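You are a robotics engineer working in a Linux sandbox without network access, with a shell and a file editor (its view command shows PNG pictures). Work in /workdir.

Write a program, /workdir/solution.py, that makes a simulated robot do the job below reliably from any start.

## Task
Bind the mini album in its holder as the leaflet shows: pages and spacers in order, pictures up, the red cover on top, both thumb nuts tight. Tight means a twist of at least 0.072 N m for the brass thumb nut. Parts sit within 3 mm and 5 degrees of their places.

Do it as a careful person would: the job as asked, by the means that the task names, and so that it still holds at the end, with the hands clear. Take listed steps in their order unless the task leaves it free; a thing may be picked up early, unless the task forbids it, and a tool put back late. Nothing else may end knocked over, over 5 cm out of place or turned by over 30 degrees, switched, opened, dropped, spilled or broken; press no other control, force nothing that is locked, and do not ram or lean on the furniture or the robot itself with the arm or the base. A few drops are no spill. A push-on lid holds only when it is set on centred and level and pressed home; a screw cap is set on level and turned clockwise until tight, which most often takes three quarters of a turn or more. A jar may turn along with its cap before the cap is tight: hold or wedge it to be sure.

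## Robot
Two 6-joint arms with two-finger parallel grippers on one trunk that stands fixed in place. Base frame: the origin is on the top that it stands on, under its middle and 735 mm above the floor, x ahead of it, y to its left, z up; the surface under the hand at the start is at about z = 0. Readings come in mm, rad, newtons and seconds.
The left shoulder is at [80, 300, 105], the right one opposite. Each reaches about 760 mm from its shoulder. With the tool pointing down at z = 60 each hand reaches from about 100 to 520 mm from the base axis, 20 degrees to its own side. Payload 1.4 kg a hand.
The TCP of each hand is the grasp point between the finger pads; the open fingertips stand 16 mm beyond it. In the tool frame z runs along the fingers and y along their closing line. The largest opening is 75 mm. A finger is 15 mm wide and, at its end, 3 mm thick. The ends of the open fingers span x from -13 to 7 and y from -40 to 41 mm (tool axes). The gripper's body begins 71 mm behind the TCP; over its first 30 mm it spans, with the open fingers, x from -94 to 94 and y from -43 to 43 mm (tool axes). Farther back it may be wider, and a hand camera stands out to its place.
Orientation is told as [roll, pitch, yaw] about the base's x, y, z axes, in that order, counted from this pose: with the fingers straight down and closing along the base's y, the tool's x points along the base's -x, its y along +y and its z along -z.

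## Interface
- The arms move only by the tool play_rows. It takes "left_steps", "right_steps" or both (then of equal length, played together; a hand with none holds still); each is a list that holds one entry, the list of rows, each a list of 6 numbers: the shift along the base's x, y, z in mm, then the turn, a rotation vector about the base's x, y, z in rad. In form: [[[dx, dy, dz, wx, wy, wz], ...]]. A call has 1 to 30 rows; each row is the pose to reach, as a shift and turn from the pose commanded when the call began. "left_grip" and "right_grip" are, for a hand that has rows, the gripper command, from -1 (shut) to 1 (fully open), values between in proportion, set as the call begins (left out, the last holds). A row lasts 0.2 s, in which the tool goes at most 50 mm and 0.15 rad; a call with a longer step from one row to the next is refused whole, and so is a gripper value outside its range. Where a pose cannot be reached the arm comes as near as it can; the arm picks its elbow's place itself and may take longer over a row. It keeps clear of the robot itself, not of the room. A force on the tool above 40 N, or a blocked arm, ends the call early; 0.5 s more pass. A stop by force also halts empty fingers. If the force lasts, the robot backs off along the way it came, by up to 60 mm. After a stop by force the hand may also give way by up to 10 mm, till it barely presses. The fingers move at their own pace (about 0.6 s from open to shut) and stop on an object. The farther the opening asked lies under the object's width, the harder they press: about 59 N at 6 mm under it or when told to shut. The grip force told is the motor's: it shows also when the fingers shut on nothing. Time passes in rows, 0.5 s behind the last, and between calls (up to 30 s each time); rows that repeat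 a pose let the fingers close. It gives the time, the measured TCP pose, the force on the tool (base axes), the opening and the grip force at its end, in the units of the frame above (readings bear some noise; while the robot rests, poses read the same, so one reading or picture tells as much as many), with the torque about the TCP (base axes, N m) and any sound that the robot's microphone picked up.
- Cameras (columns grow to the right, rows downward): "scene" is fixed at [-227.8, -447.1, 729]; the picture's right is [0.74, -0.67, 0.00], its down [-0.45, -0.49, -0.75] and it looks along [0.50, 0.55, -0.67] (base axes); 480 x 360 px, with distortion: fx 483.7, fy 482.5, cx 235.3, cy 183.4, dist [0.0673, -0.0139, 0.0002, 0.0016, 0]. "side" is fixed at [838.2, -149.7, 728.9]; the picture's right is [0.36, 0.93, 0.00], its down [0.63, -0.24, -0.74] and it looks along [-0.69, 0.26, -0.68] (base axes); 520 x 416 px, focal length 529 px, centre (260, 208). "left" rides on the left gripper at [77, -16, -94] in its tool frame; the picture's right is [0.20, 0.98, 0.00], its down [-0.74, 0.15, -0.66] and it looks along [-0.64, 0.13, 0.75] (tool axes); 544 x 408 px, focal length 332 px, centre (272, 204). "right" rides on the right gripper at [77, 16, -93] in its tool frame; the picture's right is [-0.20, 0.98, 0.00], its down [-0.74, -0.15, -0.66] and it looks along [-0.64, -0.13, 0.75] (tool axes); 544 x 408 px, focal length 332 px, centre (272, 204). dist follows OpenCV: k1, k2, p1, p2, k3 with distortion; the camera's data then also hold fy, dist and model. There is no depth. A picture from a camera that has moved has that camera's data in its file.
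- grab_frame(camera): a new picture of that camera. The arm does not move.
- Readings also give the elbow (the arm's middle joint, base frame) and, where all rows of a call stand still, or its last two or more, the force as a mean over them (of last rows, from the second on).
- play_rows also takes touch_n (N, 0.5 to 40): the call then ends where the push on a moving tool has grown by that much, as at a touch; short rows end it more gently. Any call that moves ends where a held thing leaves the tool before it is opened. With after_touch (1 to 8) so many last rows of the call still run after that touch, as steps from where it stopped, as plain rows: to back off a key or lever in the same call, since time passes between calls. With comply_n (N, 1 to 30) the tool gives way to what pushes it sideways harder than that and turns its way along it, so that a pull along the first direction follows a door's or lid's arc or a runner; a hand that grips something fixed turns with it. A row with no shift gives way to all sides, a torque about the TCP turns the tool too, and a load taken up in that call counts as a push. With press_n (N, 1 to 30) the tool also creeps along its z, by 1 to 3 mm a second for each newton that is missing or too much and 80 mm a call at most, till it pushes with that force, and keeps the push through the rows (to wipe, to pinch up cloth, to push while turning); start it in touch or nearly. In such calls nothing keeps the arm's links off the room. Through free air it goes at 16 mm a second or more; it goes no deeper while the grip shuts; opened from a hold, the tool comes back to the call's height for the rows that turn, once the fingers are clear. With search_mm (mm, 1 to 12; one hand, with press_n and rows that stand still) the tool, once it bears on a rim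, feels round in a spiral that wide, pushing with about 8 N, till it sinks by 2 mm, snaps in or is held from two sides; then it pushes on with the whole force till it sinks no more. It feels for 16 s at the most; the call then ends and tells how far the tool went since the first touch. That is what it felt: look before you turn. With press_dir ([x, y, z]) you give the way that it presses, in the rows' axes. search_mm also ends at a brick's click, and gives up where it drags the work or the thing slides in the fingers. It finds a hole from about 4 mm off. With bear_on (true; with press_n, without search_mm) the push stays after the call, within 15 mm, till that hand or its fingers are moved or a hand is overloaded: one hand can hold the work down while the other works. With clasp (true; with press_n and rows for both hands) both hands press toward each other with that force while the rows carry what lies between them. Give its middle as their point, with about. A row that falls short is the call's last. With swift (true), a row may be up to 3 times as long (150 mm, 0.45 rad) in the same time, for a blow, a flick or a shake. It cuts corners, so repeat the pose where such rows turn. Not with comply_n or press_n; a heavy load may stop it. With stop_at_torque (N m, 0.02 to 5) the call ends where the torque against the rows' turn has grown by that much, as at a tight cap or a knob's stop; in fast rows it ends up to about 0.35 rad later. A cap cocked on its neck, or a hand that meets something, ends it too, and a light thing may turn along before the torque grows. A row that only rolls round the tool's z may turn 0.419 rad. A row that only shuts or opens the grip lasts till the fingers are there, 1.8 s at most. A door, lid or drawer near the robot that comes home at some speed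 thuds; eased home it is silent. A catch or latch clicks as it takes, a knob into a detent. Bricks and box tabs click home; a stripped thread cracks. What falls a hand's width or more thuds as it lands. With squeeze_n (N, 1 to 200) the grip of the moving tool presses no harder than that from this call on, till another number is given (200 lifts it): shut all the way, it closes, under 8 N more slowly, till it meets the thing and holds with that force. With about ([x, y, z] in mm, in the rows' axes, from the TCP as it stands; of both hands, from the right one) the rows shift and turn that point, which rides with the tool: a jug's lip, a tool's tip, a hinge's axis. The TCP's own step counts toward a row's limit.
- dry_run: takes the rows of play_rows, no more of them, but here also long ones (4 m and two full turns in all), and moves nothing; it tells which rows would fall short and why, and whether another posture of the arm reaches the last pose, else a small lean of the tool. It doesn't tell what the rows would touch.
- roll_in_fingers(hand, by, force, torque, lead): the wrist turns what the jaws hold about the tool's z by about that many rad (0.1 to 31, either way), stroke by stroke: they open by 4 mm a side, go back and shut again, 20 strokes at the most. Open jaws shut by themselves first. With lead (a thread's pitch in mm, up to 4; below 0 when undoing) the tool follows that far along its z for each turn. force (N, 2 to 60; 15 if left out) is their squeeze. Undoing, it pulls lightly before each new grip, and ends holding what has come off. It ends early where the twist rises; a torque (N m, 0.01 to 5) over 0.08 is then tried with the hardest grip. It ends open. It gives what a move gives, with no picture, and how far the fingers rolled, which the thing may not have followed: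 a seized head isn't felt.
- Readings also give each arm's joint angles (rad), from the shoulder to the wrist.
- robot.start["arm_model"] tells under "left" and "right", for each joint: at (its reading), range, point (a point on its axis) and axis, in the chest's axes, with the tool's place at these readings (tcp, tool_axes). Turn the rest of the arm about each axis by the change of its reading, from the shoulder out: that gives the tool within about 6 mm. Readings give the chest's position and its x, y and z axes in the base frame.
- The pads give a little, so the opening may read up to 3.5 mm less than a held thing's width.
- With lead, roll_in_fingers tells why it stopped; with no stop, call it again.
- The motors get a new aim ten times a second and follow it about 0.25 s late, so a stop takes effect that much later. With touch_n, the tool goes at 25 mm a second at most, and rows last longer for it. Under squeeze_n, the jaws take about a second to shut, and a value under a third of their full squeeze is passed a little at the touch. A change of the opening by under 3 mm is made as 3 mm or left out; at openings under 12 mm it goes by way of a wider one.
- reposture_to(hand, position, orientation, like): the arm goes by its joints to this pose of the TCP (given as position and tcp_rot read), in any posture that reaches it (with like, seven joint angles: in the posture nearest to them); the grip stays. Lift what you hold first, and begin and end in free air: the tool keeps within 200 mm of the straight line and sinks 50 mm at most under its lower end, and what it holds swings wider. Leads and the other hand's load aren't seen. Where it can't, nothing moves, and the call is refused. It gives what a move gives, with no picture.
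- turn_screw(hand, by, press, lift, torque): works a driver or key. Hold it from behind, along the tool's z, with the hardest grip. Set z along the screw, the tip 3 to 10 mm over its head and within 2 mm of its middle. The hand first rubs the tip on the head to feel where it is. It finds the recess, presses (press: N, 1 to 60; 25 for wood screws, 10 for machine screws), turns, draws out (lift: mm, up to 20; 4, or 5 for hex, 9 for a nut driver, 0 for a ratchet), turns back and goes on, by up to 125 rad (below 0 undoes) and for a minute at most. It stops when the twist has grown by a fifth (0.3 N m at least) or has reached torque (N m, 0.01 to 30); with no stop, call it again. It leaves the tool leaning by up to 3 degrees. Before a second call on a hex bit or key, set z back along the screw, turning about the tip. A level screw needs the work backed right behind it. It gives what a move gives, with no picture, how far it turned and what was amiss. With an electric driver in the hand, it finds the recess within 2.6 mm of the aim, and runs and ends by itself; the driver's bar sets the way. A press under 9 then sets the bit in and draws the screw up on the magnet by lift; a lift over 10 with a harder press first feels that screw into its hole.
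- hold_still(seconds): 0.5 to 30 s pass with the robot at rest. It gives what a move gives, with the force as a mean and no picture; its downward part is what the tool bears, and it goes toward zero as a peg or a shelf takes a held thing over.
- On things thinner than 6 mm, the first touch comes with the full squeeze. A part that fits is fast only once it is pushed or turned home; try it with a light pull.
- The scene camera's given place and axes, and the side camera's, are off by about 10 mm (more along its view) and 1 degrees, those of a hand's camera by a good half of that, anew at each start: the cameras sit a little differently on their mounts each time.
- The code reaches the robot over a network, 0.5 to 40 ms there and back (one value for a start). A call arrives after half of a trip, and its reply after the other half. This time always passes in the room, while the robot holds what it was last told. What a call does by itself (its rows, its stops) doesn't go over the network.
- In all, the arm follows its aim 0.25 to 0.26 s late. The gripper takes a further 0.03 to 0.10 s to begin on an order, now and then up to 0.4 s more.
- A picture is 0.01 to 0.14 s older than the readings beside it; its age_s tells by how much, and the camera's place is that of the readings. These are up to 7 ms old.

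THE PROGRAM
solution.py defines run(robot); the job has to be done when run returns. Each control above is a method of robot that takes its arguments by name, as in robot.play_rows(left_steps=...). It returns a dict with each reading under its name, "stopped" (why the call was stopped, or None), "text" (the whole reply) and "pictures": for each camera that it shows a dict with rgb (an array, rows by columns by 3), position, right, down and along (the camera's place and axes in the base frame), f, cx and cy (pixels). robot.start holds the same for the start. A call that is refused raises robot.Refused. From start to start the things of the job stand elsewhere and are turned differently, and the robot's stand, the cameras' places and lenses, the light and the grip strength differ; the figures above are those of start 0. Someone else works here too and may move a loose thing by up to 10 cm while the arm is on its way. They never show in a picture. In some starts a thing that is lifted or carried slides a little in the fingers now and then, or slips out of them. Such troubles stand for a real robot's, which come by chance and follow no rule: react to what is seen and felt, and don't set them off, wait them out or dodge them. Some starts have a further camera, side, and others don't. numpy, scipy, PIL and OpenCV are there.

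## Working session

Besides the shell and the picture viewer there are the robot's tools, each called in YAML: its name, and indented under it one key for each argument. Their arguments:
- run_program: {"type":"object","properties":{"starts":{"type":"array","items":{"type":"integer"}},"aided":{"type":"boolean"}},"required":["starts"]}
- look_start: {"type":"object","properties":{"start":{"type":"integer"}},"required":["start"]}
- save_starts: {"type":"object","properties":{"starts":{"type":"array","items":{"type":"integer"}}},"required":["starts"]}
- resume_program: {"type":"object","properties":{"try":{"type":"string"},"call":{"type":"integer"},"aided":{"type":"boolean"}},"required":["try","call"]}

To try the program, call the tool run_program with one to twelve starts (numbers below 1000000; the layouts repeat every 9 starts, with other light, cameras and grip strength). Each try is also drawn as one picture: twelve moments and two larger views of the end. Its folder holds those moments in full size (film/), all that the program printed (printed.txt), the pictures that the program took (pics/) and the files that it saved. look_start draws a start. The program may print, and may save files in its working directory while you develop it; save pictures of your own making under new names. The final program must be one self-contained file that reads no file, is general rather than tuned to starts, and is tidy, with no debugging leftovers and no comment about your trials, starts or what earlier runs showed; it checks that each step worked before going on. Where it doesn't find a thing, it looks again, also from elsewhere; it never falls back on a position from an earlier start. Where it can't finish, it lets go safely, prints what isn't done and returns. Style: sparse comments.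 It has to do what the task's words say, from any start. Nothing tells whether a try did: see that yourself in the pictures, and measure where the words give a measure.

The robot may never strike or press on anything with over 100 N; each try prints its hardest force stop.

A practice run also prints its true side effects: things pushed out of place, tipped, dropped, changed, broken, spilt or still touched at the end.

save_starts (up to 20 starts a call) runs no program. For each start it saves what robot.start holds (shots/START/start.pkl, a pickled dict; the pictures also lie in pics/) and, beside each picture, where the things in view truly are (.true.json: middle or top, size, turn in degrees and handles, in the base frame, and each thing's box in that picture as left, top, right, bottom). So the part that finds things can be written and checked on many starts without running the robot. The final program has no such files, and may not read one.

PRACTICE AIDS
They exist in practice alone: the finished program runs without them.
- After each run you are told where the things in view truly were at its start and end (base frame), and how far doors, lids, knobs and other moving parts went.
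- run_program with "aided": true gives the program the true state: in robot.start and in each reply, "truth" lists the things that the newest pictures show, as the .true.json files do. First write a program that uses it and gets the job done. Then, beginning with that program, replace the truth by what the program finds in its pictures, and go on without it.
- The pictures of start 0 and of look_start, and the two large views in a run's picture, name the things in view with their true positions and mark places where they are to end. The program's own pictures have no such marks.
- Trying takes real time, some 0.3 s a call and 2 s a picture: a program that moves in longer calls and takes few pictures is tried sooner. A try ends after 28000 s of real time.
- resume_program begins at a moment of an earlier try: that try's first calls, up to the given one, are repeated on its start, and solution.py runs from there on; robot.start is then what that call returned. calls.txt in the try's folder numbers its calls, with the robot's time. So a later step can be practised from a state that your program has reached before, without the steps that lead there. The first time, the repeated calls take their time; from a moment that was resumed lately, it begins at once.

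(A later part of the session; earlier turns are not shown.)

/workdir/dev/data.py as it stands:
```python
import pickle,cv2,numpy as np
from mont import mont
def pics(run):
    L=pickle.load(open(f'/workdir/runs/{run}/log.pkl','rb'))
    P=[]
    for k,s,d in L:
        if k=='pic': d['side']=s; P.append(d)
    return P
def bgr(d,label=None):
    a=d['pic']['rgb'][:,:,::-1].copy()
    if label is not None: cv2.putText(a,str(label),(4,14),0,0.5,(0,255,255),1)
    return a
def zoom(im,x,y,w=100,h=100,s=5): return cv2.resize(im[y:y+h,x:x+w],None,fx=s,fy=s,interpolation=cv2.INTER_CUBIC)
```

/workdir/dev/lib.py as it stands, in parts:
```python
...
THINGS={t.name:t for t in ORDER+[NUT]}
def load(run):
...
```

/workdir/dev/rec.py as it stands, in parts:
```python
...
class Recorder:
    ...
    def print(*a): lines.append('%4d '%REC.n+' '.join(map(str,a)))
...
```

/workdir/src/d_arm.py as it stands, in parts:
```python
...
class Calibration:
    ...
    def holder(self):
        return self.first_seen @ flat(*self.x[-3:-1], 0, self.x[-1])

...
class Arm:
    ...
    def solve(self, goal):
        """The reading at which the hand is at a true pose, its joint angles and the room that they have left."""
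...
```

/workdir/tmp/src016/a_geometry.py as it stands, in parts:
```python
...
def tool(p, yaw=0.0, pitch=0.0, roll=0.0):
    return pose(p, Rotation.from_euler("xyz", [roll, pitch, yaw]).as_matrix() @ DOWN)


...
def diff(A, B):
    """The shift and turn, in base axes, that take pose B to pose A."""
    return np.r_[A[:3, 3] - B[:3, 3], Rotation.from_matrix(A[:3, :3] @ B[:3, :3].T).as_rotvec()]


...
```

```bash
cd /workdir; cat > dev/st.py <<'E'
from lib import *
import io
class Recorder: pass
class U(pickle.Unpickler):
    def persistent_load(s,p): return None if p[0]=='robot' else globals()[p[1]] if p[0]=='cls' else THINGS[p[1]]
def states(run):
    S=pickle.load(open(f'/workdir/runs/{run}/states.pkl','rb'));return {n:U(io.BytesIO(b)).load() for n,b in S.items()}
E
python3 - <<'E'
import sys;sys.path.insert(0,'dev')
from st import *
for s in (10,11,12,15,13,14,16,17):
    S=states(f'022_start{s}');job=S[min(S)][0]
    print(s,job.calibration.holder[:2,3],job.arms[0].chain.range.T if s==10 else '')
    for arm in job.arms:
        for y in ((200,300,400) if arm.sign>0 else (-30,-230)):
            told,q,room=arm.solve(tool((200,y,125),0,0.25));print('  ',arm.side,y,q,round(room,2),diff(told,tool((200,y,125),0,0.25)))
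E
for s in 13 14 16 17; do echo "== $s"; grep -v "excess\|checkpoint" runs/022_start$s/out.txt | grep -v "^  File\|^    [a-z~_]\|   at \|posts\|grasp err\|   gap\|   low\|plan cost" | cut -c1-130 | tail -n +5| tr '\n' '|' | tr -s ' '; echo; done
```

```text
10 [254.25  83.68] [[-2.58 -1.54  0.03 -1.54  0.03 -2.06]
 [ 3.02  2.06  3.05  1.54  3.11  2.06]]
   left 200 [0.41 0.   1.91 1.54 1.49 0.41] -0.01 [-7.04  7.82  4.13  0.05  0.07  0.  ]
   left 300 [ 0.   -0.06  1.98  1.56  1.59  0.01] -0.03 [-6.44  2.01  4.46  0.02  0.09  0.  ]
   left 400 [-0.39  0.02  1.9   1.54  1.69 -0.37] -0.0 [-3.58 -4.22  3.53 -0.01  0.09  0.  ]
   right -30 [0.91 0.33 1.5  1.47 1.38 0.86] 0.07 [-10.29   0.76   1.95   0.01  -0.01   0.04]
   right -230 [ 0.32 -0.1   1.99  1.49  1.5   0.28] 0.05 [-8.23 -0.86 -0.56 -0.    0.01  0.04]
11 [248.42  76.73] 
   left 200 [0.35 0.05 1.88 1.6  1.5  0.36] -0.06 [-2.82 22.53  8.31  0.07  0.13  0.01]
   left 300 [-0.05 -0.01  1.94  1.61  1.61 -0.02] -0.08 [-6.89 14.55 10.21  0.03  0.15  0.01]
   left 400 [-0.43  0.07  1.86  1.59  1.72 -0.39] -0.05 [-7.99  6.38  9.99 -0.01  0.15  0.01]
   right -30 [0.9  0.34 1.49 1.45 1.33 0.83] 0.09 [-7.85  9.67  1.87  0.06  0.02  0.04]
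   right -230 [ 0.32 -0.07  1.97  1.47  1.46  0.26] 0.06 [-1.66  6.77 -0.69  0.05  0.    0.04]
12 [300.78  84.79] 
   left 200 [ 0.41 -0.02  1.93  1.5   1.47  0.41] 0.03 [-4.88  3.55  1.35  0.01  0.04  0.01]
   left 300 [-0.01 -0.09  1.99  1.53  1.57  0.  ] 0.01 [-3.31  1.22  1.79  0.    0.04  0.01]
   left 400 [-0.41 -0.    1.91  1.51  1.68 -0.39] 0.03 [-0.88 -1.22  1.82 -0.01  0.04  0.01]
   right -30 [0.86 0.37 1.45 1.55 1.38 0.83] -0.01 [  0.36 -12.08   4.93  -0.04   0.04   0.01]
   right -230 [ 0.28 -0.02  1.92  1.54  1.51  0.27] -0.01 [ 1.66 -7.    4.35 -0.03  0.06  0.01]
15 [253.78  77.36] 
   left 200 [ 0.38 -0.02  1.94  1.54  1.46  0.38] -0.0 [-11.37  11.55   3.75   0.02   0.09   0.01]
   left 300 [-0.04 -0.08  2.    1.56  1.57 -0.03] -0.03 [-13.3    5.69   3.15  -0.01   0.1    0.01]
   left 400 [-0.45  0.01  1.93  1.54  1.68 -0.42] 0.0 [-12.92  -0.15   0.88  -0.04   0.09   0.01]
   right -30 [0.87 0.38 1.44 1.55 1.36 0.86] -0.02 [-3.23 -6.16  4.8  -0.05  0.06 -0.02]
   right -230 [ 0.3  -0.02  1.93  1.55  1.49  0.31] -0.01 [-1.33  0.49  5.21 -0.02  0.07 -0.02]
13 [242.72  77.13] 
   left 200 [ 0.4  -0.05  1.94  1.48  1.47  0.42] 0.06 [-1.28  4.08  0.83  0.    0.    0.04]
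   left 300 [-0.02 -0.12  2.01  1.51  1.57  0.02] 0.03 [-2.23  2.63  0.96  0.01  0.    0.04]
   left 400 [-0.43 -0.04  1.93  1.48  1.68 -0.38] 0.05 [-2.75  1.16  2.03  0.01  0.    0.04]
   right -30 [0.88 0.37 1.45 1.5  1.39 0.92] 0.04 [ 1.66  2.32  0.28 -0.03  0.01 -0.05]
   right -230 [ 0.32 -0.05  1.95  1.5   1.52  0.37] 0.03 [ 1.13  2.26  0.27 -0.04  0.02 -0.05]
14 [234.1   78.14] 
   left 200 [ 0.38 -0.03  1.93  1.47  1.46  0.43] 0.07 [ 4.9   2.63 -1.31 -0.    0.    0.06]
   left 300 [-0.03 -0.1   2.    1.49  1.57  0.03] 0.05 [ 3.05  2.   -2.02  0.    0.    0.06]
   left 400 [-0.44 -0.02  1.93  1.47  1.67 -0.37] 0.07 [ 1.34  1.47 -1.8   0.01  0.    0.06]
   right -30 [0.9  0.36 1.45 1.43 1.4  0.9 ] 0.1 [ 5.41 14.98 -0.61  0.03 -0.05 -0.01]
   right -230 [ 0.33 -0.07  1.95  1.44  1.53  0.34] 0.09 [11.95  5.69 -2.7  -0.02 -0.06 -0.01]
16 [282.06  82.25] 
   left 200 [ 0.42 -0.    1.9   1.45  1.49  0.36] 0.09 [14.01  0.31 -3.5  -0.   -0.03 -0.04]
   left 300 [ 0.01 -0.07  1.97  1.47  1.6  -0.03] 0.07 [15.82  4.69 -3.08  0.02 -0.02 -0.04]
   left 400 [-0.4   0.01  1.89  1.45  1.7  -0.43] 0.09 [15.89  8.33 -2.06  0.03 -0.01 -0.04]
   right -30 [0.91 0.36 1.45 1.43 1.41 0.88] 0.1 [ 6.21 15.4   1.18  0.03 -0.06  0.01]
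   right -230 [ 0.34 -0.07  1.95  1.44  1.53  0.33] 0.1 [12.76  7.48 -2.42 -0.01 -0.07  0.01]
17 [240.42  82.3 ] 
   left 200 [ 0.4  -0.02  1.93  1.49  1.44  0.4 ] 0.05 [-2.16  0.07  1.04 -0.02  0.04  0.03]
   left 300 [-0.01 -0.1   2.    1.52  1.55  0.02] 0.01 [-4.47 -3.7   1.51 -0.02  0.03  0.03]
   left 400 [-0.42 -0.04  1.93  1.51  1.66 -0.38] 0.03 [-5.59 -6.92  3.42 -0.02  0.02  0.03]
   right -30 [0.88 0.36 1.46 1.47 1.37 0.8 ] 0.07 [ 1.44  3.52  0.43  0.03 -0.    0.07]
   right -230 [ 0.32 -0.06  1.96  1.47  1.49  0.24] 0.06 [ 3.96  1.32 -1.8   0.02 -0.01  0.07]
== 13
 51 spacer [385.2 -68.9 12. ] 103 0.98| 51 thumb nut [333.7 -3. 11.3] 0 1.0| 51 spacer [323.5 254. 13. ] 66 0.96| 51 red cover [482.7 246.2 12.5] -162 0.54| 51 red cover [509.5 255.1 11. ] -162 0.52| 51 spacer [364. 235.6 14.3] 65 0.92| 51 red cover [491.6 179.8 9.1] -5 0.55| 51 thumb nut [511.1 375.9 11.2] 0 0.91| 51 thumb nut [450.7 206.5 10.8] 0 0.65| 51 yellow page [216.2 377.3 12. ] -14 0.99| 51 green page [179.4 205.2 12. ] -14 1.0| 51 title page [201.3 290. 11.9] -14 0.89| 51 spacer [429.4 -65.3 11.7] 102 0.96| 51 blue page [ 160.2 -125.9 12.1] -1 0.97| 51 pink page [157.1 -38. 12. ] 0 0.96| 51 red cover [ 157. -214.9 12.1] 0 0.85| 52 blue page right [-24. 0. -3.9] 0.1| 84 through 0 0| 89 seated 0.84 [ 0.7 0.3 -0.3 -1.5 9.7 -1.8]| 90 spacer right [-8. 0. -3.4] 0.2| 154 through 0 1| 159 seated 0.88 [ 0.2 -0.7 0.2 -2.3 0.4 -0.3]| 160 yellow page left [-24. 0. -3.9] 0.1| 205 through 0 0| 210 seated 0.91 [-1.1 0.6 0. 2.6 -0.9 3.3]| 211 spacer right [-8. 0. -3.4] 0.2| 343 through 0 1| 348 seated 0.82 [ 0.1 -1.2 0.3 -2.8 3.8 9.5]| 351 pink page right [-24. 0. -3.9] 0.1| 385 through 0 0| 390 seated 0.92 [ 0.3 -0. 0.1 -0.9 -0.1 -1. ]| 391 spacer left [-8. 0. -3.9] 0.1| 427 through 0 0| 432 seated 0.93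 [-0.4 -0.3 -0.6 -0.2 1. 2.3]| 433 green page left [-24. 0. -3.9] 0.1| 468 through 0 0| 473 seated 0.92 [ 0.8 -0.2 -0.3 -1.6 9.5 3. ]| 474 spacer left [-8. 0. -3.9] 0.1| 511 through 0 0| 514 seated 0.91 [-0.3 -0.6 -0.6 0.6 -5.6 -0.1]| 535 title page left [24. 0. -3.6] -0.15| 547 holder not seen 0.0 0| 549 holder not seen 0.0 0| 673 through 4 0| 676 seated 0.95 [-0.1 -0.1 0. -0.1 -0.8 12.3]| 681 red cover right [-10. 0. -3.9] 0.1| 724 through 0 0| 727 seated 0.76 [-0. -0. -0.5 -1.3 1. -4.6]| 739 Trouble: the thumb nut is out of reach| 754 Trouble: the thumb nut is out of reach| 769 Trouble: the thumb nut is out of reach| 784 Trouble: the thumb nut is out of reach| 784 Traceback (most recent call last):| ~~~~^^^^^| Job(robot).bind()| ~~~~~~~~~^^^^^^| ~~~~~^^^^^^^^|<run_path>.Trouble: the thumb nut is out of reach||
== 14
 53 spacer [365.7 -97.4 11.1] 115 0.85| 53 thumb nut [383.4 124.6 10.9] 0 0.98| 53 thumb nut [359.4 59.8 11. ] 0 0.98| 53 spacer [325.2 232. 14. ] 88 0.88| 53 spacer [371.3 230.7 14.6] 88 0.85| 53 yellow page [231.7 404.4 12. ] -6 0.94| 53 title page [222.6 316.3 12. ] -6 0.93| 53 green page [215. 226.8 12. ] -6 0.96| 53 green page [197.2 228.6 12. ] -6 0.56| 53 spacer [ 310.8 -120.5 12.6] 113 0.91| 53 red cover [494.5 99.2 11.7] 17 0.52| 53 blue page [ 158.2 -141.7 12. ] 5 0.95| 53 pink page [147.4 -55.3 12. ] 5 0.89| 53 red cover [ 164.5 -230.6 12.1] 6 0.81| 54 blue page right [-24. 0. -3.9] 0.1| 129 through 0 1| 134 seated 0.87 [ 0.2 -0.2 0.4 1.3 -1.5 -5.4]| 135 spacer right [-8. 0. -3.9] 0.1| 251 through 1 1| 256 seated 0.83 [ 0.2 -0.1 -0.1 -2.1 0.1 -1.7]| 257 yellow page left [-24. 0. -3.9] 0.1| 294 through 0 0| 299 seated 0.9 [ 0.5 -0.4 0.4 -2.4 5.4 2.5]| 300 spacer left [-8. 0. -3.9] 0.1| 347 through 1 0| 352 seated 0.83 [-0.3 0.3 -0.3 0.8 8.2 2.1]|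 353 pink page left [-24. 0. -3.9] 0.1| 378 through 0 0| 383 seated 0.79 [ 0. 0.6 0.4 0.9 17.3 10.4]| 384 spacer left [-8. 0. -3.9] 0.1| 429 through 1 0| 434 seated 0.81 [ 0.4 -0.7 -0.3 -0. 1. 1.5]| 435 green page left [-24. 0. -3.9] 0.1| 470 through 0 0| 475 seated 0.91 [-0.6 -0.1 0.3 -5.9 3.1 0.3]| 476 spacer right [-8. 0. -3.9] 0.1| 533 through 0 1| 536 seated 0.89 [ 0.1 -0.9 -0.3 -2.5 -0.1 -6.7]| 542 title page left [-24. 0. -2.8] -0.3| 580 through 0 0| 583 seated 0.92 [ -0.6 -0.2 0.2 -1.9 6.9 -10.8]| 584 red cover right [-24. 0. -3.9] 0.1| 855 red cover left [-24. 0. -3.4] 0.2| 857 Trouble: the red cover is not where it was| 882 red cover left [-24. 0. -3.4] 0.2| 885 Trouble: the red cover is not where it was| 910 red cover left [-24. 0. -2.5] 0.35| 913 Trouble: the red cover is not where it was| 913 Traceback (most recent call last):| ~~~~^^^^^| Job(robot).bind()|<run_path>.Trouble: the red cover is not where it was||
== 16
 53 spacer [400.1 -67.1 11.1] 90 0.96| 53 spacer [446.1 -66.4 11.2] 90 0.92| 53 thumb nut [397.6 103.7 11. ] 0 0.98| 53 thumb nut [306.2 -6.6 11. ] 0 0.98| 53 green page [255.9 211.3 12. ] -2 0.82| 53 spacer [364.3 273.6 13.9] 106 0.96| 53 spacer [408.8 286.4 14.2] 106 0.95| 53 red cover [520.3 335. 12.7] -158 0.51| 53 yellow page [253.5 381.8 12. ] -2 0.94| 53 title page [250.5 293.4 12. ] -2 0.91| 53 blue page [ 167.2 -119. 12. ] 10 0.98| 53 red cover [ 181.7 -206.1 12.1] 10 0.81| 53 pink page [151.2 -32. 12. ] 10 0.9| 56 blue page right [-24. 0. -3.9] 0.1| 99 through 0 0| 104 seated 0.92 [ 0.2 0.5 -0.3 1. 1.6 -1. ]| 105 spacer left [-8. 0. -3.9] 0.1| 147 through 0 0| 152 seated 0.85 [-0.5 -0.1 -0.8 2.7 -4.5 -2.1]| 153 yellow page left [-24. 0. -3.9] 0.1| 190 through 0 0| 195 seated 0.87 [ -1.1 -0.5 0.5 5.9 -12.1 -0.7]| 196 spacer right [-8. 0.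 -3.4] 0.2| 256 through 0 0| 261 seated 0.87 [ 0.1 -0.5 0.4 0.9 5.2 3.4]| 264 pink page right [-24. 0. -3.9] 0.1| 294 through 0 0| 299 seated 0.91 [-0.7 1.7 -0. -0.4 -1.5 1.7]| 300 spacer left [-8. 0. -3.9] 0.1| 353 through 1 0| 358 seated 0.89 [-0.5 -0.3 -0.8 2.1 -8.4 0.8]| 359 green page left [-24. 0. -3.9] 0.1| 389 through 0 0| 394 seated 0.93 [ 0.1 -0.1 0.1 -0.6 5.2 1.9]| 395 spacer right [-8. 0. -3.4] 0.2| 450 through 0 0| 453 seated 0.82 [0.6 0.2 0.7 1.5 6.9 7.5]| 455 title page left [-24. 0. -4.5] 0.0| 485 through 0 0| 488 seated 0.91 [-0.1 0.3 0.2 0.6 12.6 1.7]| 489 red cover right [-24. 0. -3.9] 0.1| 525 through 0 0| 528 seated 0.79 [-0.2 0.2 -0.3 4. 2. -2.9]| 540 Trouble: the thumb nut is out of reach| 555 Trouble: the thumb nut is out of reach| 562 nut plan left| 563 Traceback (most recent call last):| ~~~~^^^^^| Job(robot).bind()| ~~~~~~~~~^^^^^^| ^^^^^^^^^^|<run_path>.Done||
== 17
 51 spacer [383. -83.5 11.1] 63 0.85| 51 spacer [342.2 -62.9 10.9] 63 0.83| 51 thumb nut [389.9 49.9 10.9] 0 0.82| 51 spacer [320.7 281.2 15.2] 93 0.92| 51 spacer [366.7 283.7 15.8] 93 0.89| 51 yellow page [212.8 415.8 12.1] -4 0.92| 51 title page [208.2 329.5 12. ] -5 0.93| 51 thumb nut [255.2 433.6 11. ] 0 0.63| 51 green page [201.1 241.4 11.9] -5 0.89| 51 thumb nut [259.5 156.2 10.9] 0 0.8| 51 blue page [ 195.9 -141.5 12. ] 12 0.99| 51 red cover [ 214.3 -227.2 12.1] 12 0.85| 51 pink page [173.6 -54.9 12. ] 12 0.98| 51 pink page [189.6 -51.2 12.2] 12 0.5| 52 blue page right [-24. 0. -3.9] 0.1| 92 through 0 0| 97 seated 0.9 [ 0.2 -0.3 0.5 0.2 4.3 -4.3]| 98 spacer left [-8. 0. -3.9] 0.1| 133 through 0 0| 138 seated 0.84 [-0.4 0.5 -0.4 1.7 -6.5 12.6]| 139 yellow page left [-24. 0. -3.9] 0.1| 177 through 0 0| 182 seated 0.8 [ 1.1 -0.2 1. 1.4 17.5 -1.8]| 183 spacer left [-8. 0. -3.9]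 0.1| 190 Trouble: the spacer is not where it was| 196 spacer right [-8. 0. -3.4] 0.2| 309 through 0 0| 314 seated 0.44 [ 0.2 0.4 0.4 0.9 -6. -0.6]| 317 pink page right [-24. 0. -3.9] 0.1| 392 through 0 2| 397 seated 0.9 [ 1.2 -0.4 0.3 2.4 17.7 -4.7]| 398 spacer right [-8. 0. -3.4] 0.2| 427 through 0 0| 432 seated 0.77 [ 0.6 -0.7 0.9 -1.4 10.7 -1.4]| 455 green page left [ 8. 0. -2.8] -0.3| 487 through 0 0| 492 seated 0.92 [ 0.7 -0.4 0.1 -1. -1.1 3.3]| 493 spacer left [-8. 0. -3.9] 0.1| 552 through 0 0| 555 seated 0.82 [-0.4 0.9 -0.2 2.3 -7.1 -1.2]| 570 title page left [ 8. 0. -3.6] -0.15| 687 through 0 5| 690 seated 0.91 [ 0.3 -0.6 0.9 5.7 7.8 3.6]| 692 red cover right [-24. 0. -4.5] 0.0| 786 through 0 3| 789 seated 0.72 [ 0.4 0.1 -0.1 -1.2 7.2 -1.3]| 798 Trouble: the thumb nut is out of reach| 803 nut plan left| 804 Traceback (most recent call last):| ~~~~^^^^^| Job(robot).bind()| ~~~~~~~~~^^^^^^| ^^^^^^^^^^|<run_path>.Done||
```

```bash
cd /workdir && ls && wc -l src/*.py && ls runs | tail -20
```

```text
dev
pics
runs
shots
solution.py
src
start0
tmp
  123 src/a_geometry.py
  159 src/b_models.py
  158 src/c_vision.py
  246 src/d_arm.py
  483 src/e_job.py
 1169 total
010_start0
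011_start0
012_start0
013_start0
014_start0
015_start0
016_start0
017_start0
018_start0
019_start0
020_start0
021_start0
022_start10
022_start11
022_start12
022_start13
022_start14
022_start15
022_start16
022_start17
```

```bash
cd /workdir && cat src/a_geometry.py src/b_models.py
```

```text
"""Binds the post-bound mini album: pages and spacers onto the posts, then both thumb nuts.

Lengths are in mm, poses are 4x4 matrices. A part's frame lies in the middle of its top
face, with x along its length and y toward its hinge edge.
"""
import math

import cv2
import numpy as np
from scipy.spatial.transform import Rotation

DOWN = np.diag([-1.0, 1.0, -1.0])


def turn(w):
    return cv2.Rodrigues(np.asarray(w, float))[0]


def pose(p=(0, 0, 0), R=np.eye(3)):
    T = np.eye(4)
    T[:3, :3], T[:3, 3] = R, p
    return T


def flat(x, y, z, yaw=0.0):
    return pose((x, y, z), turn((0, 0, yaw)))


def tool(p, yaw=0.0, pitch=0.0, roll=0.0):
    return pose(p, Rotation.from_euler("xyz", [roll, pitch, yaw]).as_matrix() @ DOWN)


def inv(T):
    return pose(-T[:3, :3].T @ T[:3, 3], T[:3, :3].T)


def apply(T, points):
    return np.asarray(points, float) @ T[:3, :3].T + T[:3, 3]


def diff(A, B):
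    """The shift and turn, in base axes, that take pose B to pose A."""
    return np.r_[A[:3, 3] - B[:3, 3], Rotation.from_matrix(A[:3, :3] @ B[:3, :3].T).as_rotvec()]


def moved(T, d):
    return pose(T[:3, 3] + d[:3], turn(d[3:]) @ T[:3, :3])


def raised(T, dz):
    return pose((0, 0, dz)) @ T


def yaw_of(T):
    return math.atan2(-T[0, 1], T[1, 1])


def tilt_of(T):
    return math.acos(min(1.0, T[2, 2]))


def wrap(angle):
    return (angle + math.pi) % (2 * math.pi) - math.pi


def norm(v):
    return float(np.linalg.norm(v))


def spread(*sigmas):
    return np.diag(np.square(sigmas))


def lever(arm):
    """Carries a shift and turn over to a point this far from where they were given."""
    return np.block([[np.eye(3), np.cross(arm, np.eye(3))], [np.zeros((3, 3)), np.eye(3)]])


def both(R):
    return np.kron(np.eye(2), R)


class Chain:
    """Kinematics of one arm."""

    def __init__(self, start, side):
        model, chest = start["arm_model"][side], np.array(start["chest position"])
        self.used = [i for i, axis in enumerate(model["axis"]) if any(axis)]
        self.zero, self.range, self.point, self.axis = (
            np.array(model[key], float)[self.used] for key in ("at", "range", "point", "axis"))
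        self.point += chest
        self.axis /= np.linalg.norm(self.axis, axis=1)[:, None]
        self.tcp = pose(model["tcp"] + chest, Rotation.from_matrix(np.array(model["tool_axes"]).T).as_matrix())

    def forward(self, q):
        """The tool's pose, its Jacobian and the joints' places."""
        T, points, axes = np.eye(4), [], []
        for axis, point, angle in zip(self.axis, self.point, q - self.zero):
            points.append(apply(T, point))
            axes.append(T[:3, :3] @ axis)
            R = turn(axis * angle)
            T = T @ pose(point - R @ point, R)
        T, points, axes = T @ self.tcp, np.array(points), np.array(axes)
        return T, np.c_[np.cross(axes, T[:3, 3] - points), axes].T, points

    def seed(self, T):
        """Joint angles from which to seek a pose with the fingers down."""
        q, (x, y) = self.zero.copy(), T[:2, 3] - self.point[0, :2]
        q[0] = math.atan2(y, x) * self.axis[0, 2]
        q[5] = wrap(yaw_of(T) - math.atan2(y, x)) * np.sign(self.axis[5, 2])
        return q

    def inverse(self, T, q):
        """Joint angles near q for the pose T, and how far they stay from their ends (below 0: no way)."""
        scale = np.array([1, 1, 1, 200, 200, 200.0])
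        for _ in range(25):
            now, J, _ = self.forward(q)
            error, J = diff(T, now) * scale, J * scale[:, None]
            if norm(error) < 0.005:
                return q, float(np.minimum(q - self.range[:, 0], self.range[:, 1] - q).min())
            step = np.linalg.solve(J.T @ J + 4 * np.eye(6), J.T @ error)
            q = q + step * min(1.0, 0.3 / np.abs(step).max())
        return q, -1.0


# ---------------------------------------------------------------- shapes of the things
# An outline is an array of edge samples: point (3), direction (3), is-a-dark-line, curve number.

THICK, HALF_LENGTH, BEVEL = 3.0, 60.0, 0.13
HOLE_X, HOLE_Y, HOLE_R = 40.0, 21.0, 3.22
HOLDER_Z, POST_HEIGHT, SHANK_HEIGHT, POST_R = 17.0, 40.0, 30.8, 2.4
REST_Z = 12.0
NUT_R, NUT_HEIGHT, KNURL_HEIGHT, BORE_R, PITCH = 8.7, 11.0, 8.2, 2.73, 0.8
TIP_Z = 16.0
FINGER_FRONT = np.array([[6, 2.88, 14.5], [5.84, 4.09, 8], [5.7, 5.67, 0], [5.62, 7.55, -10], [5.59, 10.02, -16],
                         [5.49, 13.53, -24], [5.2, 18.9, -36], [7, 29, -56]])
FINGER_BACK = np.array([[6, 0, 16], [-5.45, 0, 16], [-9.03, 0, 12], [-14.55, 0, 6], [-19.41, 0, 0], [-31.1, 0, -16]])


def line(a, b, dark=0, step=2.0):
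    a, b = np.array(a, float), np.array(b, float)
    n = max(2, int(norm(b - a) / step))
    points = a + (np.arange(n)[:, None] + 0.5) / n * (b - a)
    return np.c_[points, np.tile((b - a) / norm(b - a), (n, 1)), np.full(n, dark)]


def ring(x, y, z, r, n=20):
    t = np.arange(n) * 2 * math.pi / n
    return np.c_[x + r * np.cos(t), y + r * np.sin(t), np.full(n, z), -np.sin(t), np.cos(t), np.zeros((n, 2))]


def outline(curves):
    return np.vstack([np.c_[curve, np.full(len(curve), i)] for i, curve in enumerate(curves)])


def box(a, b, z0, z1, x=0.0, y=0.0):
    return np.array([[x + i * a, y + j * b, z] for i in (-1, 1) for j in (-1, 1) for z in (z0, z1)])


def sides(a, b, eye):
    """Each side of a rectangle, with how far the eye stands outside it."""
    return [((a, -b), (a, b), eye[0] - a), ((a, b), (-a, b), eye[1] - b),
            ((-a, b), (-a, -b), -eye[0] - a), ((-a, -b), (a, -b), -eye[1] - b)]


def cylinder_sides(x, y, r, z0, z1, eye, step=2.0):
    toward = (eye[:2] - (x, y)) / max(norm(eye[:2] - (x, y)), 1.01 * r)
    c = r / max(norm(eye[:2] - (x, y)), 1.01 * r)
    feet = [(x, y) + r * (c * toward + s * math.sqrt(1 - c * c) * toward[::-1] * (1, -1)) for s in (-1, 1)]
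    return [line((*foot, z0), (*foot, z1), step=step) for foot in feet]


def bore(x, y, r, depth, eye):
    """A hole's upper rim, and as much of its lower rim as shows."""
    lower = ring(x, y, -depth, r, 28)
    crossing = lower[:, :2] + (eye[:2] - lower[:, :2]) * depth / (eye[2] + depth)
    return np.vstack([ring(x, y, 0, r, 28), lower[np.linalg.norm(crossing - (x, y), axis=1) < r - 0.5]])


class Sheet:
    """A page, the cover or a spacer. It is on the posts once its underside is lower than threaded."""
    in_grip, aim_limits = spread(0.8, 0.3, 0.6, 0.012, 0.012, 0.012), (0.38, 1.2, 0.04, 0.005)

    def __init__(self, name, colour, half_width=29.0):
        self.name, self.colour, self.half = name, colour, half_width
        self.is_page = half_width > 10
        self.width, self.height, self.threaded = 2 * half_width, THICK, SHANK_HEIGHT - 1
        self.hole_y = HOLE_Y if self.is_page else 0.0
        self.holes = np.array([[-HOLE_X, self.hole_y, 0], [HOLE_X, self.hole_y, 0]])
        self.hull = box(HALF_LENGTH, half_width, -THICK, 0)
        self.patch = np.array([[x, self.hole_y + y, 0] for y in (-4, 0, 4) for x in (-54, -49, *range(-30, 31, 5), 49, 54)])
        self.yaws = np.radians(np.arange(0, 360 if self.is_page else 180, 3))

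    def edges(self, eye):
        curves = []
        for p, q, outside in sides(HALF_LENGTH - BEVEL, self.half - BEVEL, eye):
            face = THICK * max(outside, 0) / eye[2]
            levels = (0,) if face == 0 else (-THICK,) if face < 1.2 else (0, -THICK)
            curves.append(np.vstack([line((*p, z), (*q, z), step=2.0 if norm(np.subtract(p, q)) > 20 else 1.0)[1:-1]
                                     for z in levels]))
        curves += [bore(*hole[:2], HOLE_R, THICK, eye) for hole in self.holes]
        if self.is_page:
            curves.append(line((-58, 13, 0), (58, 13, 0), dark=1))
        return outline(curves)


class Holder:
    """The holder with the back cover and its posts; its frame lies on the back cover."""
    name, colour = "holder", "red"
    patch = np.array([[x, y, 0] for y in (15, 17) for x in range(-56, -42, 2)]
                     + [[x, y, 0] for y in (15, 17) for x in range(-10, 30, 3)], float)
    yaws = np.radians(np.arange(0, 360, 3))
    profile = ((-0.96, -0.75), (0, -3.95), (-0.16, -15.8))

    def __init__(self):
        self.stack = 0.0

    def edges(self, eye):
        curves = []
        for i, (_, _, outside) in enumerate(sides(77, 45.93, eye)):
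            out, z = max(self.profile, key=lambda corner: (corner[0] - outside) / (eye[2] - corner[1]))
            p, q, _ = sides(77 + out, 45.93 + out, eye)[i]
            curves.append(line((*p, z), (*q, z))[1:-1])
        curves += [ring(x, y, 0.3, 3.56) for x in (-69.06, 69.06) for y in (-37.95, 37.95)]
        if self.stack == 0:
            corners = [(-56.05, -26.05, 0), (56.05, -26.05, 0), (56.05, 12.2, 0), (-56.05, 12.2, 0)]
            curves += [line(corners[i - 1], corners[i]) for i in range(4)]
        return outline(curves)


class Posts:
    """Both posts from a height up, in the back cover's frame."""

    def __init__(self, bare_from):
        self.bare_from = bare_from

    def edges(self, eye):
        curves = []
        for x in (-HOLE_X, HOLE_X):
            curves += cylinder_sides(x, HOLE_Y, POST_R, self.bare_from, POST_HEIGHT - 2, eye, 1.0)
            curves.append(ring(x, HOLE_Y, POST_HEIGHT, 1.5, 12))
        return outline(curves)


class Nut:
    name, colour = "thumb nut", "brass"
    is_page, width, height, threaded = False, 18.0, NUT_HEIGHT, POST_HEIGHT - 3.5
    in_grip, aim_limits = spread(6, 0.3, 8, 0.012, 0.012, 0.012), (0.4, 1.2, 0.04, 0.15)
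    hole_y, holes = 0.0, np.zeros((1, 3))
    hull = np.vstack([ring(0, 0, z, 9.2, 12)[:, :3] for z in (0, -NUT_HEIGHT)])
    patch = ring(0, 0, 0, 5.8, 12)[:, :3]
    yaws = np.zeros(1)

    def edges(self, eye):
        foot = ring(0, 0, -KNURL_HEIGHT, NUT_R, 40)
        foot = foot[foot[:, :2] @ eye[:2] > NUT_R ** 2 + 0.2 * NUT_R * norm(eye[:2])]
        return outline([ring(0, 0, 0, NUT_R, 40), ring(0, 0, 0, BORE_R), foot,
                        *cylinder_sides(0, 0, NUT_R, 1 - KNURL_HEIGHT, -1, eye, 1.0)])


class Fingers:
    """The open fingers in the tool's frame."""

    def __init__(self, gap):
        self.gap = gap

    def placed(self, points, side):
        return points * (1, side, 1) + (0, side * self.gap / 2, 0)

    def edges(self, eye=None):
        curves = []
        for side in (-1, 1):
            for path in (FINGER_FRONT[:6], FINGER_BACK):
                path = self.placed(path, side)
                curves.append(np.vstack([line(a, b, step=1.0) for a, b in zip(path, path[1:])]))
        return outline(curves)

    def hulls(self):
        slices = [np.array([[x, y, z], [x, 0, z], [back, 0, z], [back, 0.8 * y, z]]) for x, y, z, back in (
            (6, 2.6, 16, -5.5), (5.7, 5.7, 0, -19.5), (5.6, 7.6, -10, -27), (5.5, 13.6, -24, -38),
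            (5.5, 19.5, -36, -50), (8, 31, -58, -75))]
        return [self.placed(np.vstack(pair), side) for side in (-1, 1) for pair in zip(slices, slices[1:])]
```

```bash
cd /workdir && cat src/c_vision.py
```

```text
# ---------------------------------------------------------------- vision

# Each colour: hue and its tolerance in degrees, least and greatest saturation.
COLOURS = {"blue": (213, 16, 0.35, 1.0), "yellow": (49, 12, 0.42, 1.0), "pink": (328, 24, 0.14, 0.56),
           "green": (102, 24, 0.33, 1.0), "red": (354, 13, 0.52, 1.0), "white": (0, 999, 0.0, 0.2),
           "brown": (29, 12, 0.28, 0.78), "brass": (41, 12, 0.5, 1.0)}


def sample(image, uv):
    uv = np.clip(uv, -1e4, 1e4).astype(np.float32)
    grid = uv if uv.ndim == 3 else uv[None]
    values = cv2.remap(image, grid[..., 0], grid[..., 1], cv2.INTER_LINEAR)
    return values if uv.ndim == 3 else values[0]


def likeness(rgb, colour):
    hue, spread, low, high = COLOURS[colour]
    hsv = cv2.cvtColor(np.atleast_3d(rgb).reshape(-1, 1, 3).astype(np.float32), cv2.COLOR_RGB2HSV)[:, 0]
    off = np.abs((hsv[:, 0] - hue + 180) % 360 - 180)
    margin = np.minimum((spread - off) / 6, np.minimum(hsv[:, 1] - low + (low == 0), high - hsv[:, 1] + (high == 1)) / 0.08)
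    return np.clip(0.5 + margin, 0, 1).reshape(rgb.shape[:-1]).astype(np.float32)


class Fit:
    """A thing's pose T as found in one picture, with how well it is known and how well the edges agree."""

    def __init__(self, T, information, good, seen, curve):
        self.T, self.information, self.curve = T, information, curve
        self.good, self.seen = good, seen
        self.visible = float(seen.mean())
        self.support = float(good.sum() / max(seen.sum(), 1))

    def support_of(self, *curves):
        chosen = np.isin(self.curve, curves)
        return float(self.good[chosen].sum() / max(self.seen[chosen].sum(), 0.3 * chosen.sum(), 1))


class Shot:
    """A picture, the pose T of the camera that took it, and the pixels that are known to be blocked."""

    def __init__(self, picture, T):
        self.image = picture["rgb"].astype(np.float32)
        self.f, self.centre = picture["f"], np.array([picture["cx"], picture["cy"]]) - 0.5
        self.T = T
        self.free = np.zeros(self.image.shape[:2], np.uint8)
        self.free[3:-3, 3:-3] = 1
        pixels = self.image[:240:4, ::4].reshape(-1, 3) + 1
        grey = pixels[(pixels.min(1) > 0.72 * pixels.max(1)) & (pixels.min(1) > 70) & (pixels.max(1) < 250)]
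        self.balance = np.median(grey.mean(1, keepdims=True) / grey, axis=0) if len(grey) > 200 else np.ones(3)

    def project(self, T, points):
        X = apply(inv(self.T) @ T, points)
        return X[..., :2] / np.maximum(X[..., 2:], 1.0) * self.f + self.centre

    def ray_to(self, uv, z):
        ray = np.c_[(np.atleast_2d(uv) - self.centre) / self.f, np.ones(len(np.atleast_2d(uv)))] @ self.T[:3, :3].T
        return self.T[:3, 3] + ray * ((z - self.T[2, 3]) / np.minimum(ray[:, 2:], -1e-3))

    def without(self, T, hulls, margin=2):
        """The same picture with what lies behind these convex bodies left out."""
        shot = object.__new__(Shot)
        shot.__dict__.update(self.__dict__, free=self.free.copy())
        for hull in hulls:
            corners = cv2.convexHull(np.clip(self.project(T, hull), -3000, 3000).round().astype(np.int32))
            cv2.fillConvexPoly(shot.free, corners, 0)
            cv2.polylines(shot.free, [corners], True, 0, 2 * margin + 1)
        return shot

    def sees(self, T, points):
        return sample(self.free.astype(np.float32), self.project(T, points)) > 0.99

    def colour_match(self, thing, T):
        seen = self.sees(T, thing.patch)
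        rgb = sample(self.image, self.project(T, thing.patch))[seen] * self.balance
        return float(likeness(rgb, thing.colour).mean()) if seen.sum() > 3 else 0.0

    def trace(self, T, edges, reach):
        """For each edge sample: its normal in the picture, how far off the picture's edge lies, its contrast."""
        uv = self.project(T, edges[:, :3])
        along = self.project(T, edges[:, :3] + 0.1 * edges[:, 3:6]) - uv
        along /= np.linalg.norm(along, axis=1)[:, None] + 1e-9
        normal = along[:, ::-1] * (1, -1)
        offsets = np.arange(-reach - 2, reach + 2.01, 0.5)
        across = uv[:, None] + offsets[None, :, None] * normal[:, None]
        profile = sum(sample(self.image, across + k * along[:, None]) for k in (-1, 0, 1)) / 3
        grey = profile.mean(2)
        step = np.linalg.norm(profile[:, 5:-1] + profile[:, 4:-2] - profile[:, 2:-4] - profile[:, 1:-5], axis=2) / 3
        valley = np.maximum((grey[:, 6:] + grey[:, :-6]) / 2 - grey[:, 3:-3] - np.abs(grey[:, 6:] - grey[:, :-6]) / 4, 0)
        response, offsets = np.where(edges[:, 6:7] > 0, valley, step), offsets[3:-3]
        left, middle, right = response[:, :-2], response[:, 1:-1], response[:, 2:]
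        merit = np.sqrt(middle) * np.exp(-(offsets[1:-1] / reach) ** 2) * ((middle >= left) & (middle > right))
        rows, best = np.arange(len(uv)), merit.argmax(1)
        left, middle, right = left[rows, best], middle[rows, best], right[rows, best]
        offset = offsets[best + 1] + 0.25 * np.clip((right - left) / np.maximum(2 * middle - left - right, 1e-6), -1, 1)
        contrast = middle / (grey[rows, best + 4] + 30) * (merit[rows, best] > 0)
        seen = sample(self.free.astype(np.float32), uv) > 0.99
        return uv, normal, offset, contrast * seen, seen

    def fit(self, thing, T, doubt, reaches=(6, 4, 3, 2, 1.5, 1.5), expected=None):
        """Pulls the thing's outline onto the picture's edges. doubt: the covariance (own axes) round expected."""
        prior, expected = np.linalg.inv(doubt), T if expected is None else expected
        for reach in reaches:
            edges = thing.edges(apply(inv(T), self.T[:3, 3]))
            uv, normal, offset, contrast, seen = self.trace(T, edges, reach)
            J = np.stack([((self.project(T @ moved(np.eye(4), d * 1e-4), edges[:, :3]) - uv) * normal).sum(1) * 1e4
                          for d in np.eye(6)], axis=1)
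            away, step = diff(inv(T) @ expected, np.eye(4)), np.zeros(6)
            for scale in np.array([1.0, 0.6, 0.4, 0.3, 0.3]) * reach:
                weight = np.clip(contrast / 0.1 - 0.25, 0, 1) / (1 + ((offset - J @ step) / scale) ** 2) ** 2 / reach ** 2
                information = J.T @ (J * weight[:, None])
                step = np.linalg.solve(information + prior, J.T @ (weight * offset) + prior @ away)
            T = T @ moved(np.eye(4), step)
        good = seen & (contrast > 0.04) & (np.abs(offset - J @ step) < 0.9)
        return Fit(T, information, good, seen, edges[:, 7])

    def best_fit(self, thing, starts, doubt, expected, reaches=(4, 3, 2, 1.5, 1.5)):
        """The best of the fits from these poses; neighbouring edges may lead a single one astray."""
        fit = max((self.fit(thing, T, doubt, reaches, expected) for T in starts), key=lambda f: f.good.sum())
        ahead = np.r_[(fit.T[:3, 3] - self.T[:3, 3])[:2], 0]
        others = [self.fit(thing, pose(way * ahead / norm(ahead)) @ fit.T, doubt, (2, 1.5, 1.5), expected) for way in (-1.4, 1.4)]
        return max([fit] + others, key=lambda f: f.good.sum())

    def search(self, thing, plane, half, yaws, count, cell=1.5):
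        """The likeliest poses of a thing that lies in the xy plane of a frame, up to half from its origin."""
        edges = thing.edges(np.array([0, 0, 1e4]))
        edges = edges[edges[:, 2] > -2]
        size = int(np.linalg.norm(edges[:, :2], axis=1).max() / cell) + 4
        n = int(half / cell) + size
        fine = (np.arange(4 * n + 2) - 2 * n - 0.5) * cell / 2
        uv = self.project(plane, np.stack([*np.meshgrid(fine, fine), np.zeros((len(fine),) * 2)], axis=2))
        free = cv2.erode(sample(self.free, uv), np.ones((3, 3), np.uint8))
        view = sample(self.image, uv)
        log = cv2.GaussianBlur(np.log(view + 30), (0, 0), 0.8)
        gx, gy = cv2.Sobel(log, cv2.CV_32F, 1, 0), cv2.Sobel(log, cv2.CV_32F, 0, 1)
        power = np.sqrt((gx * gx + gy * gy).sum(2))
        gain = free / (power * power + 0.25)
        layers = np.dstack([(gx * gx - gy * gy).sum(2) * gain, 2 * (gx * gy).sum(2) * gain,
                            likeness(view * self.balance, thing.colour) * free]).astype(np.float32)
        layers = cv2.GaussianBlur(cv2.resize(layers, (2 * n + 1,) * 2, interpolation=cv2.INTER_AREA), (0, 0), 0.8)
        scores = []
        for yaw in yaws:
            R, template = turn((0, 0, yaw)), np.zeros((2 * size + 1, 2 * size + 1, 3), np.float32)
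            cells = np.round(edges[:, :3] @ R.T / cell).astype(int) + size
            angle = 2 * (np.arctan2(edges[:, 4], edges[:, 3]) + yaw)
            np.add.at(template, (cells[:, 1], cells[:, 0]), -np.c_[np.cos(angle), np.sin(angle), 0 * angle] / len(edges))
            cells = np.round(thing.patch @ R.T / cell).astype(int) + size
            np.add.at(template, (cells[:, 1], cells[:, 0], 2), (0.1 if thing.colour == "white" else 0.4) / len(cells))
            scores.append(cv2.matchTemplate(layers, template, cv2.TM_CCORR))
        scores, found = np.array(scores), []
        for _ in range(count):
            k, row, col = np.unravel_index(scores.argmax(), scores.shape)
            found.append((float(scores[k, row, col]),
                          plane @ flat((col - n + size) * cell, (row - n + size) * cell, 0, yaws[k])))
            alike = np.abs(wrap(np.asarray(yaws) - yaws[k])) < 0.2
            scores[alike, max(row - 2, 0):row + 3, max(col - 2, 0):col + 3] = -1
        return found
```

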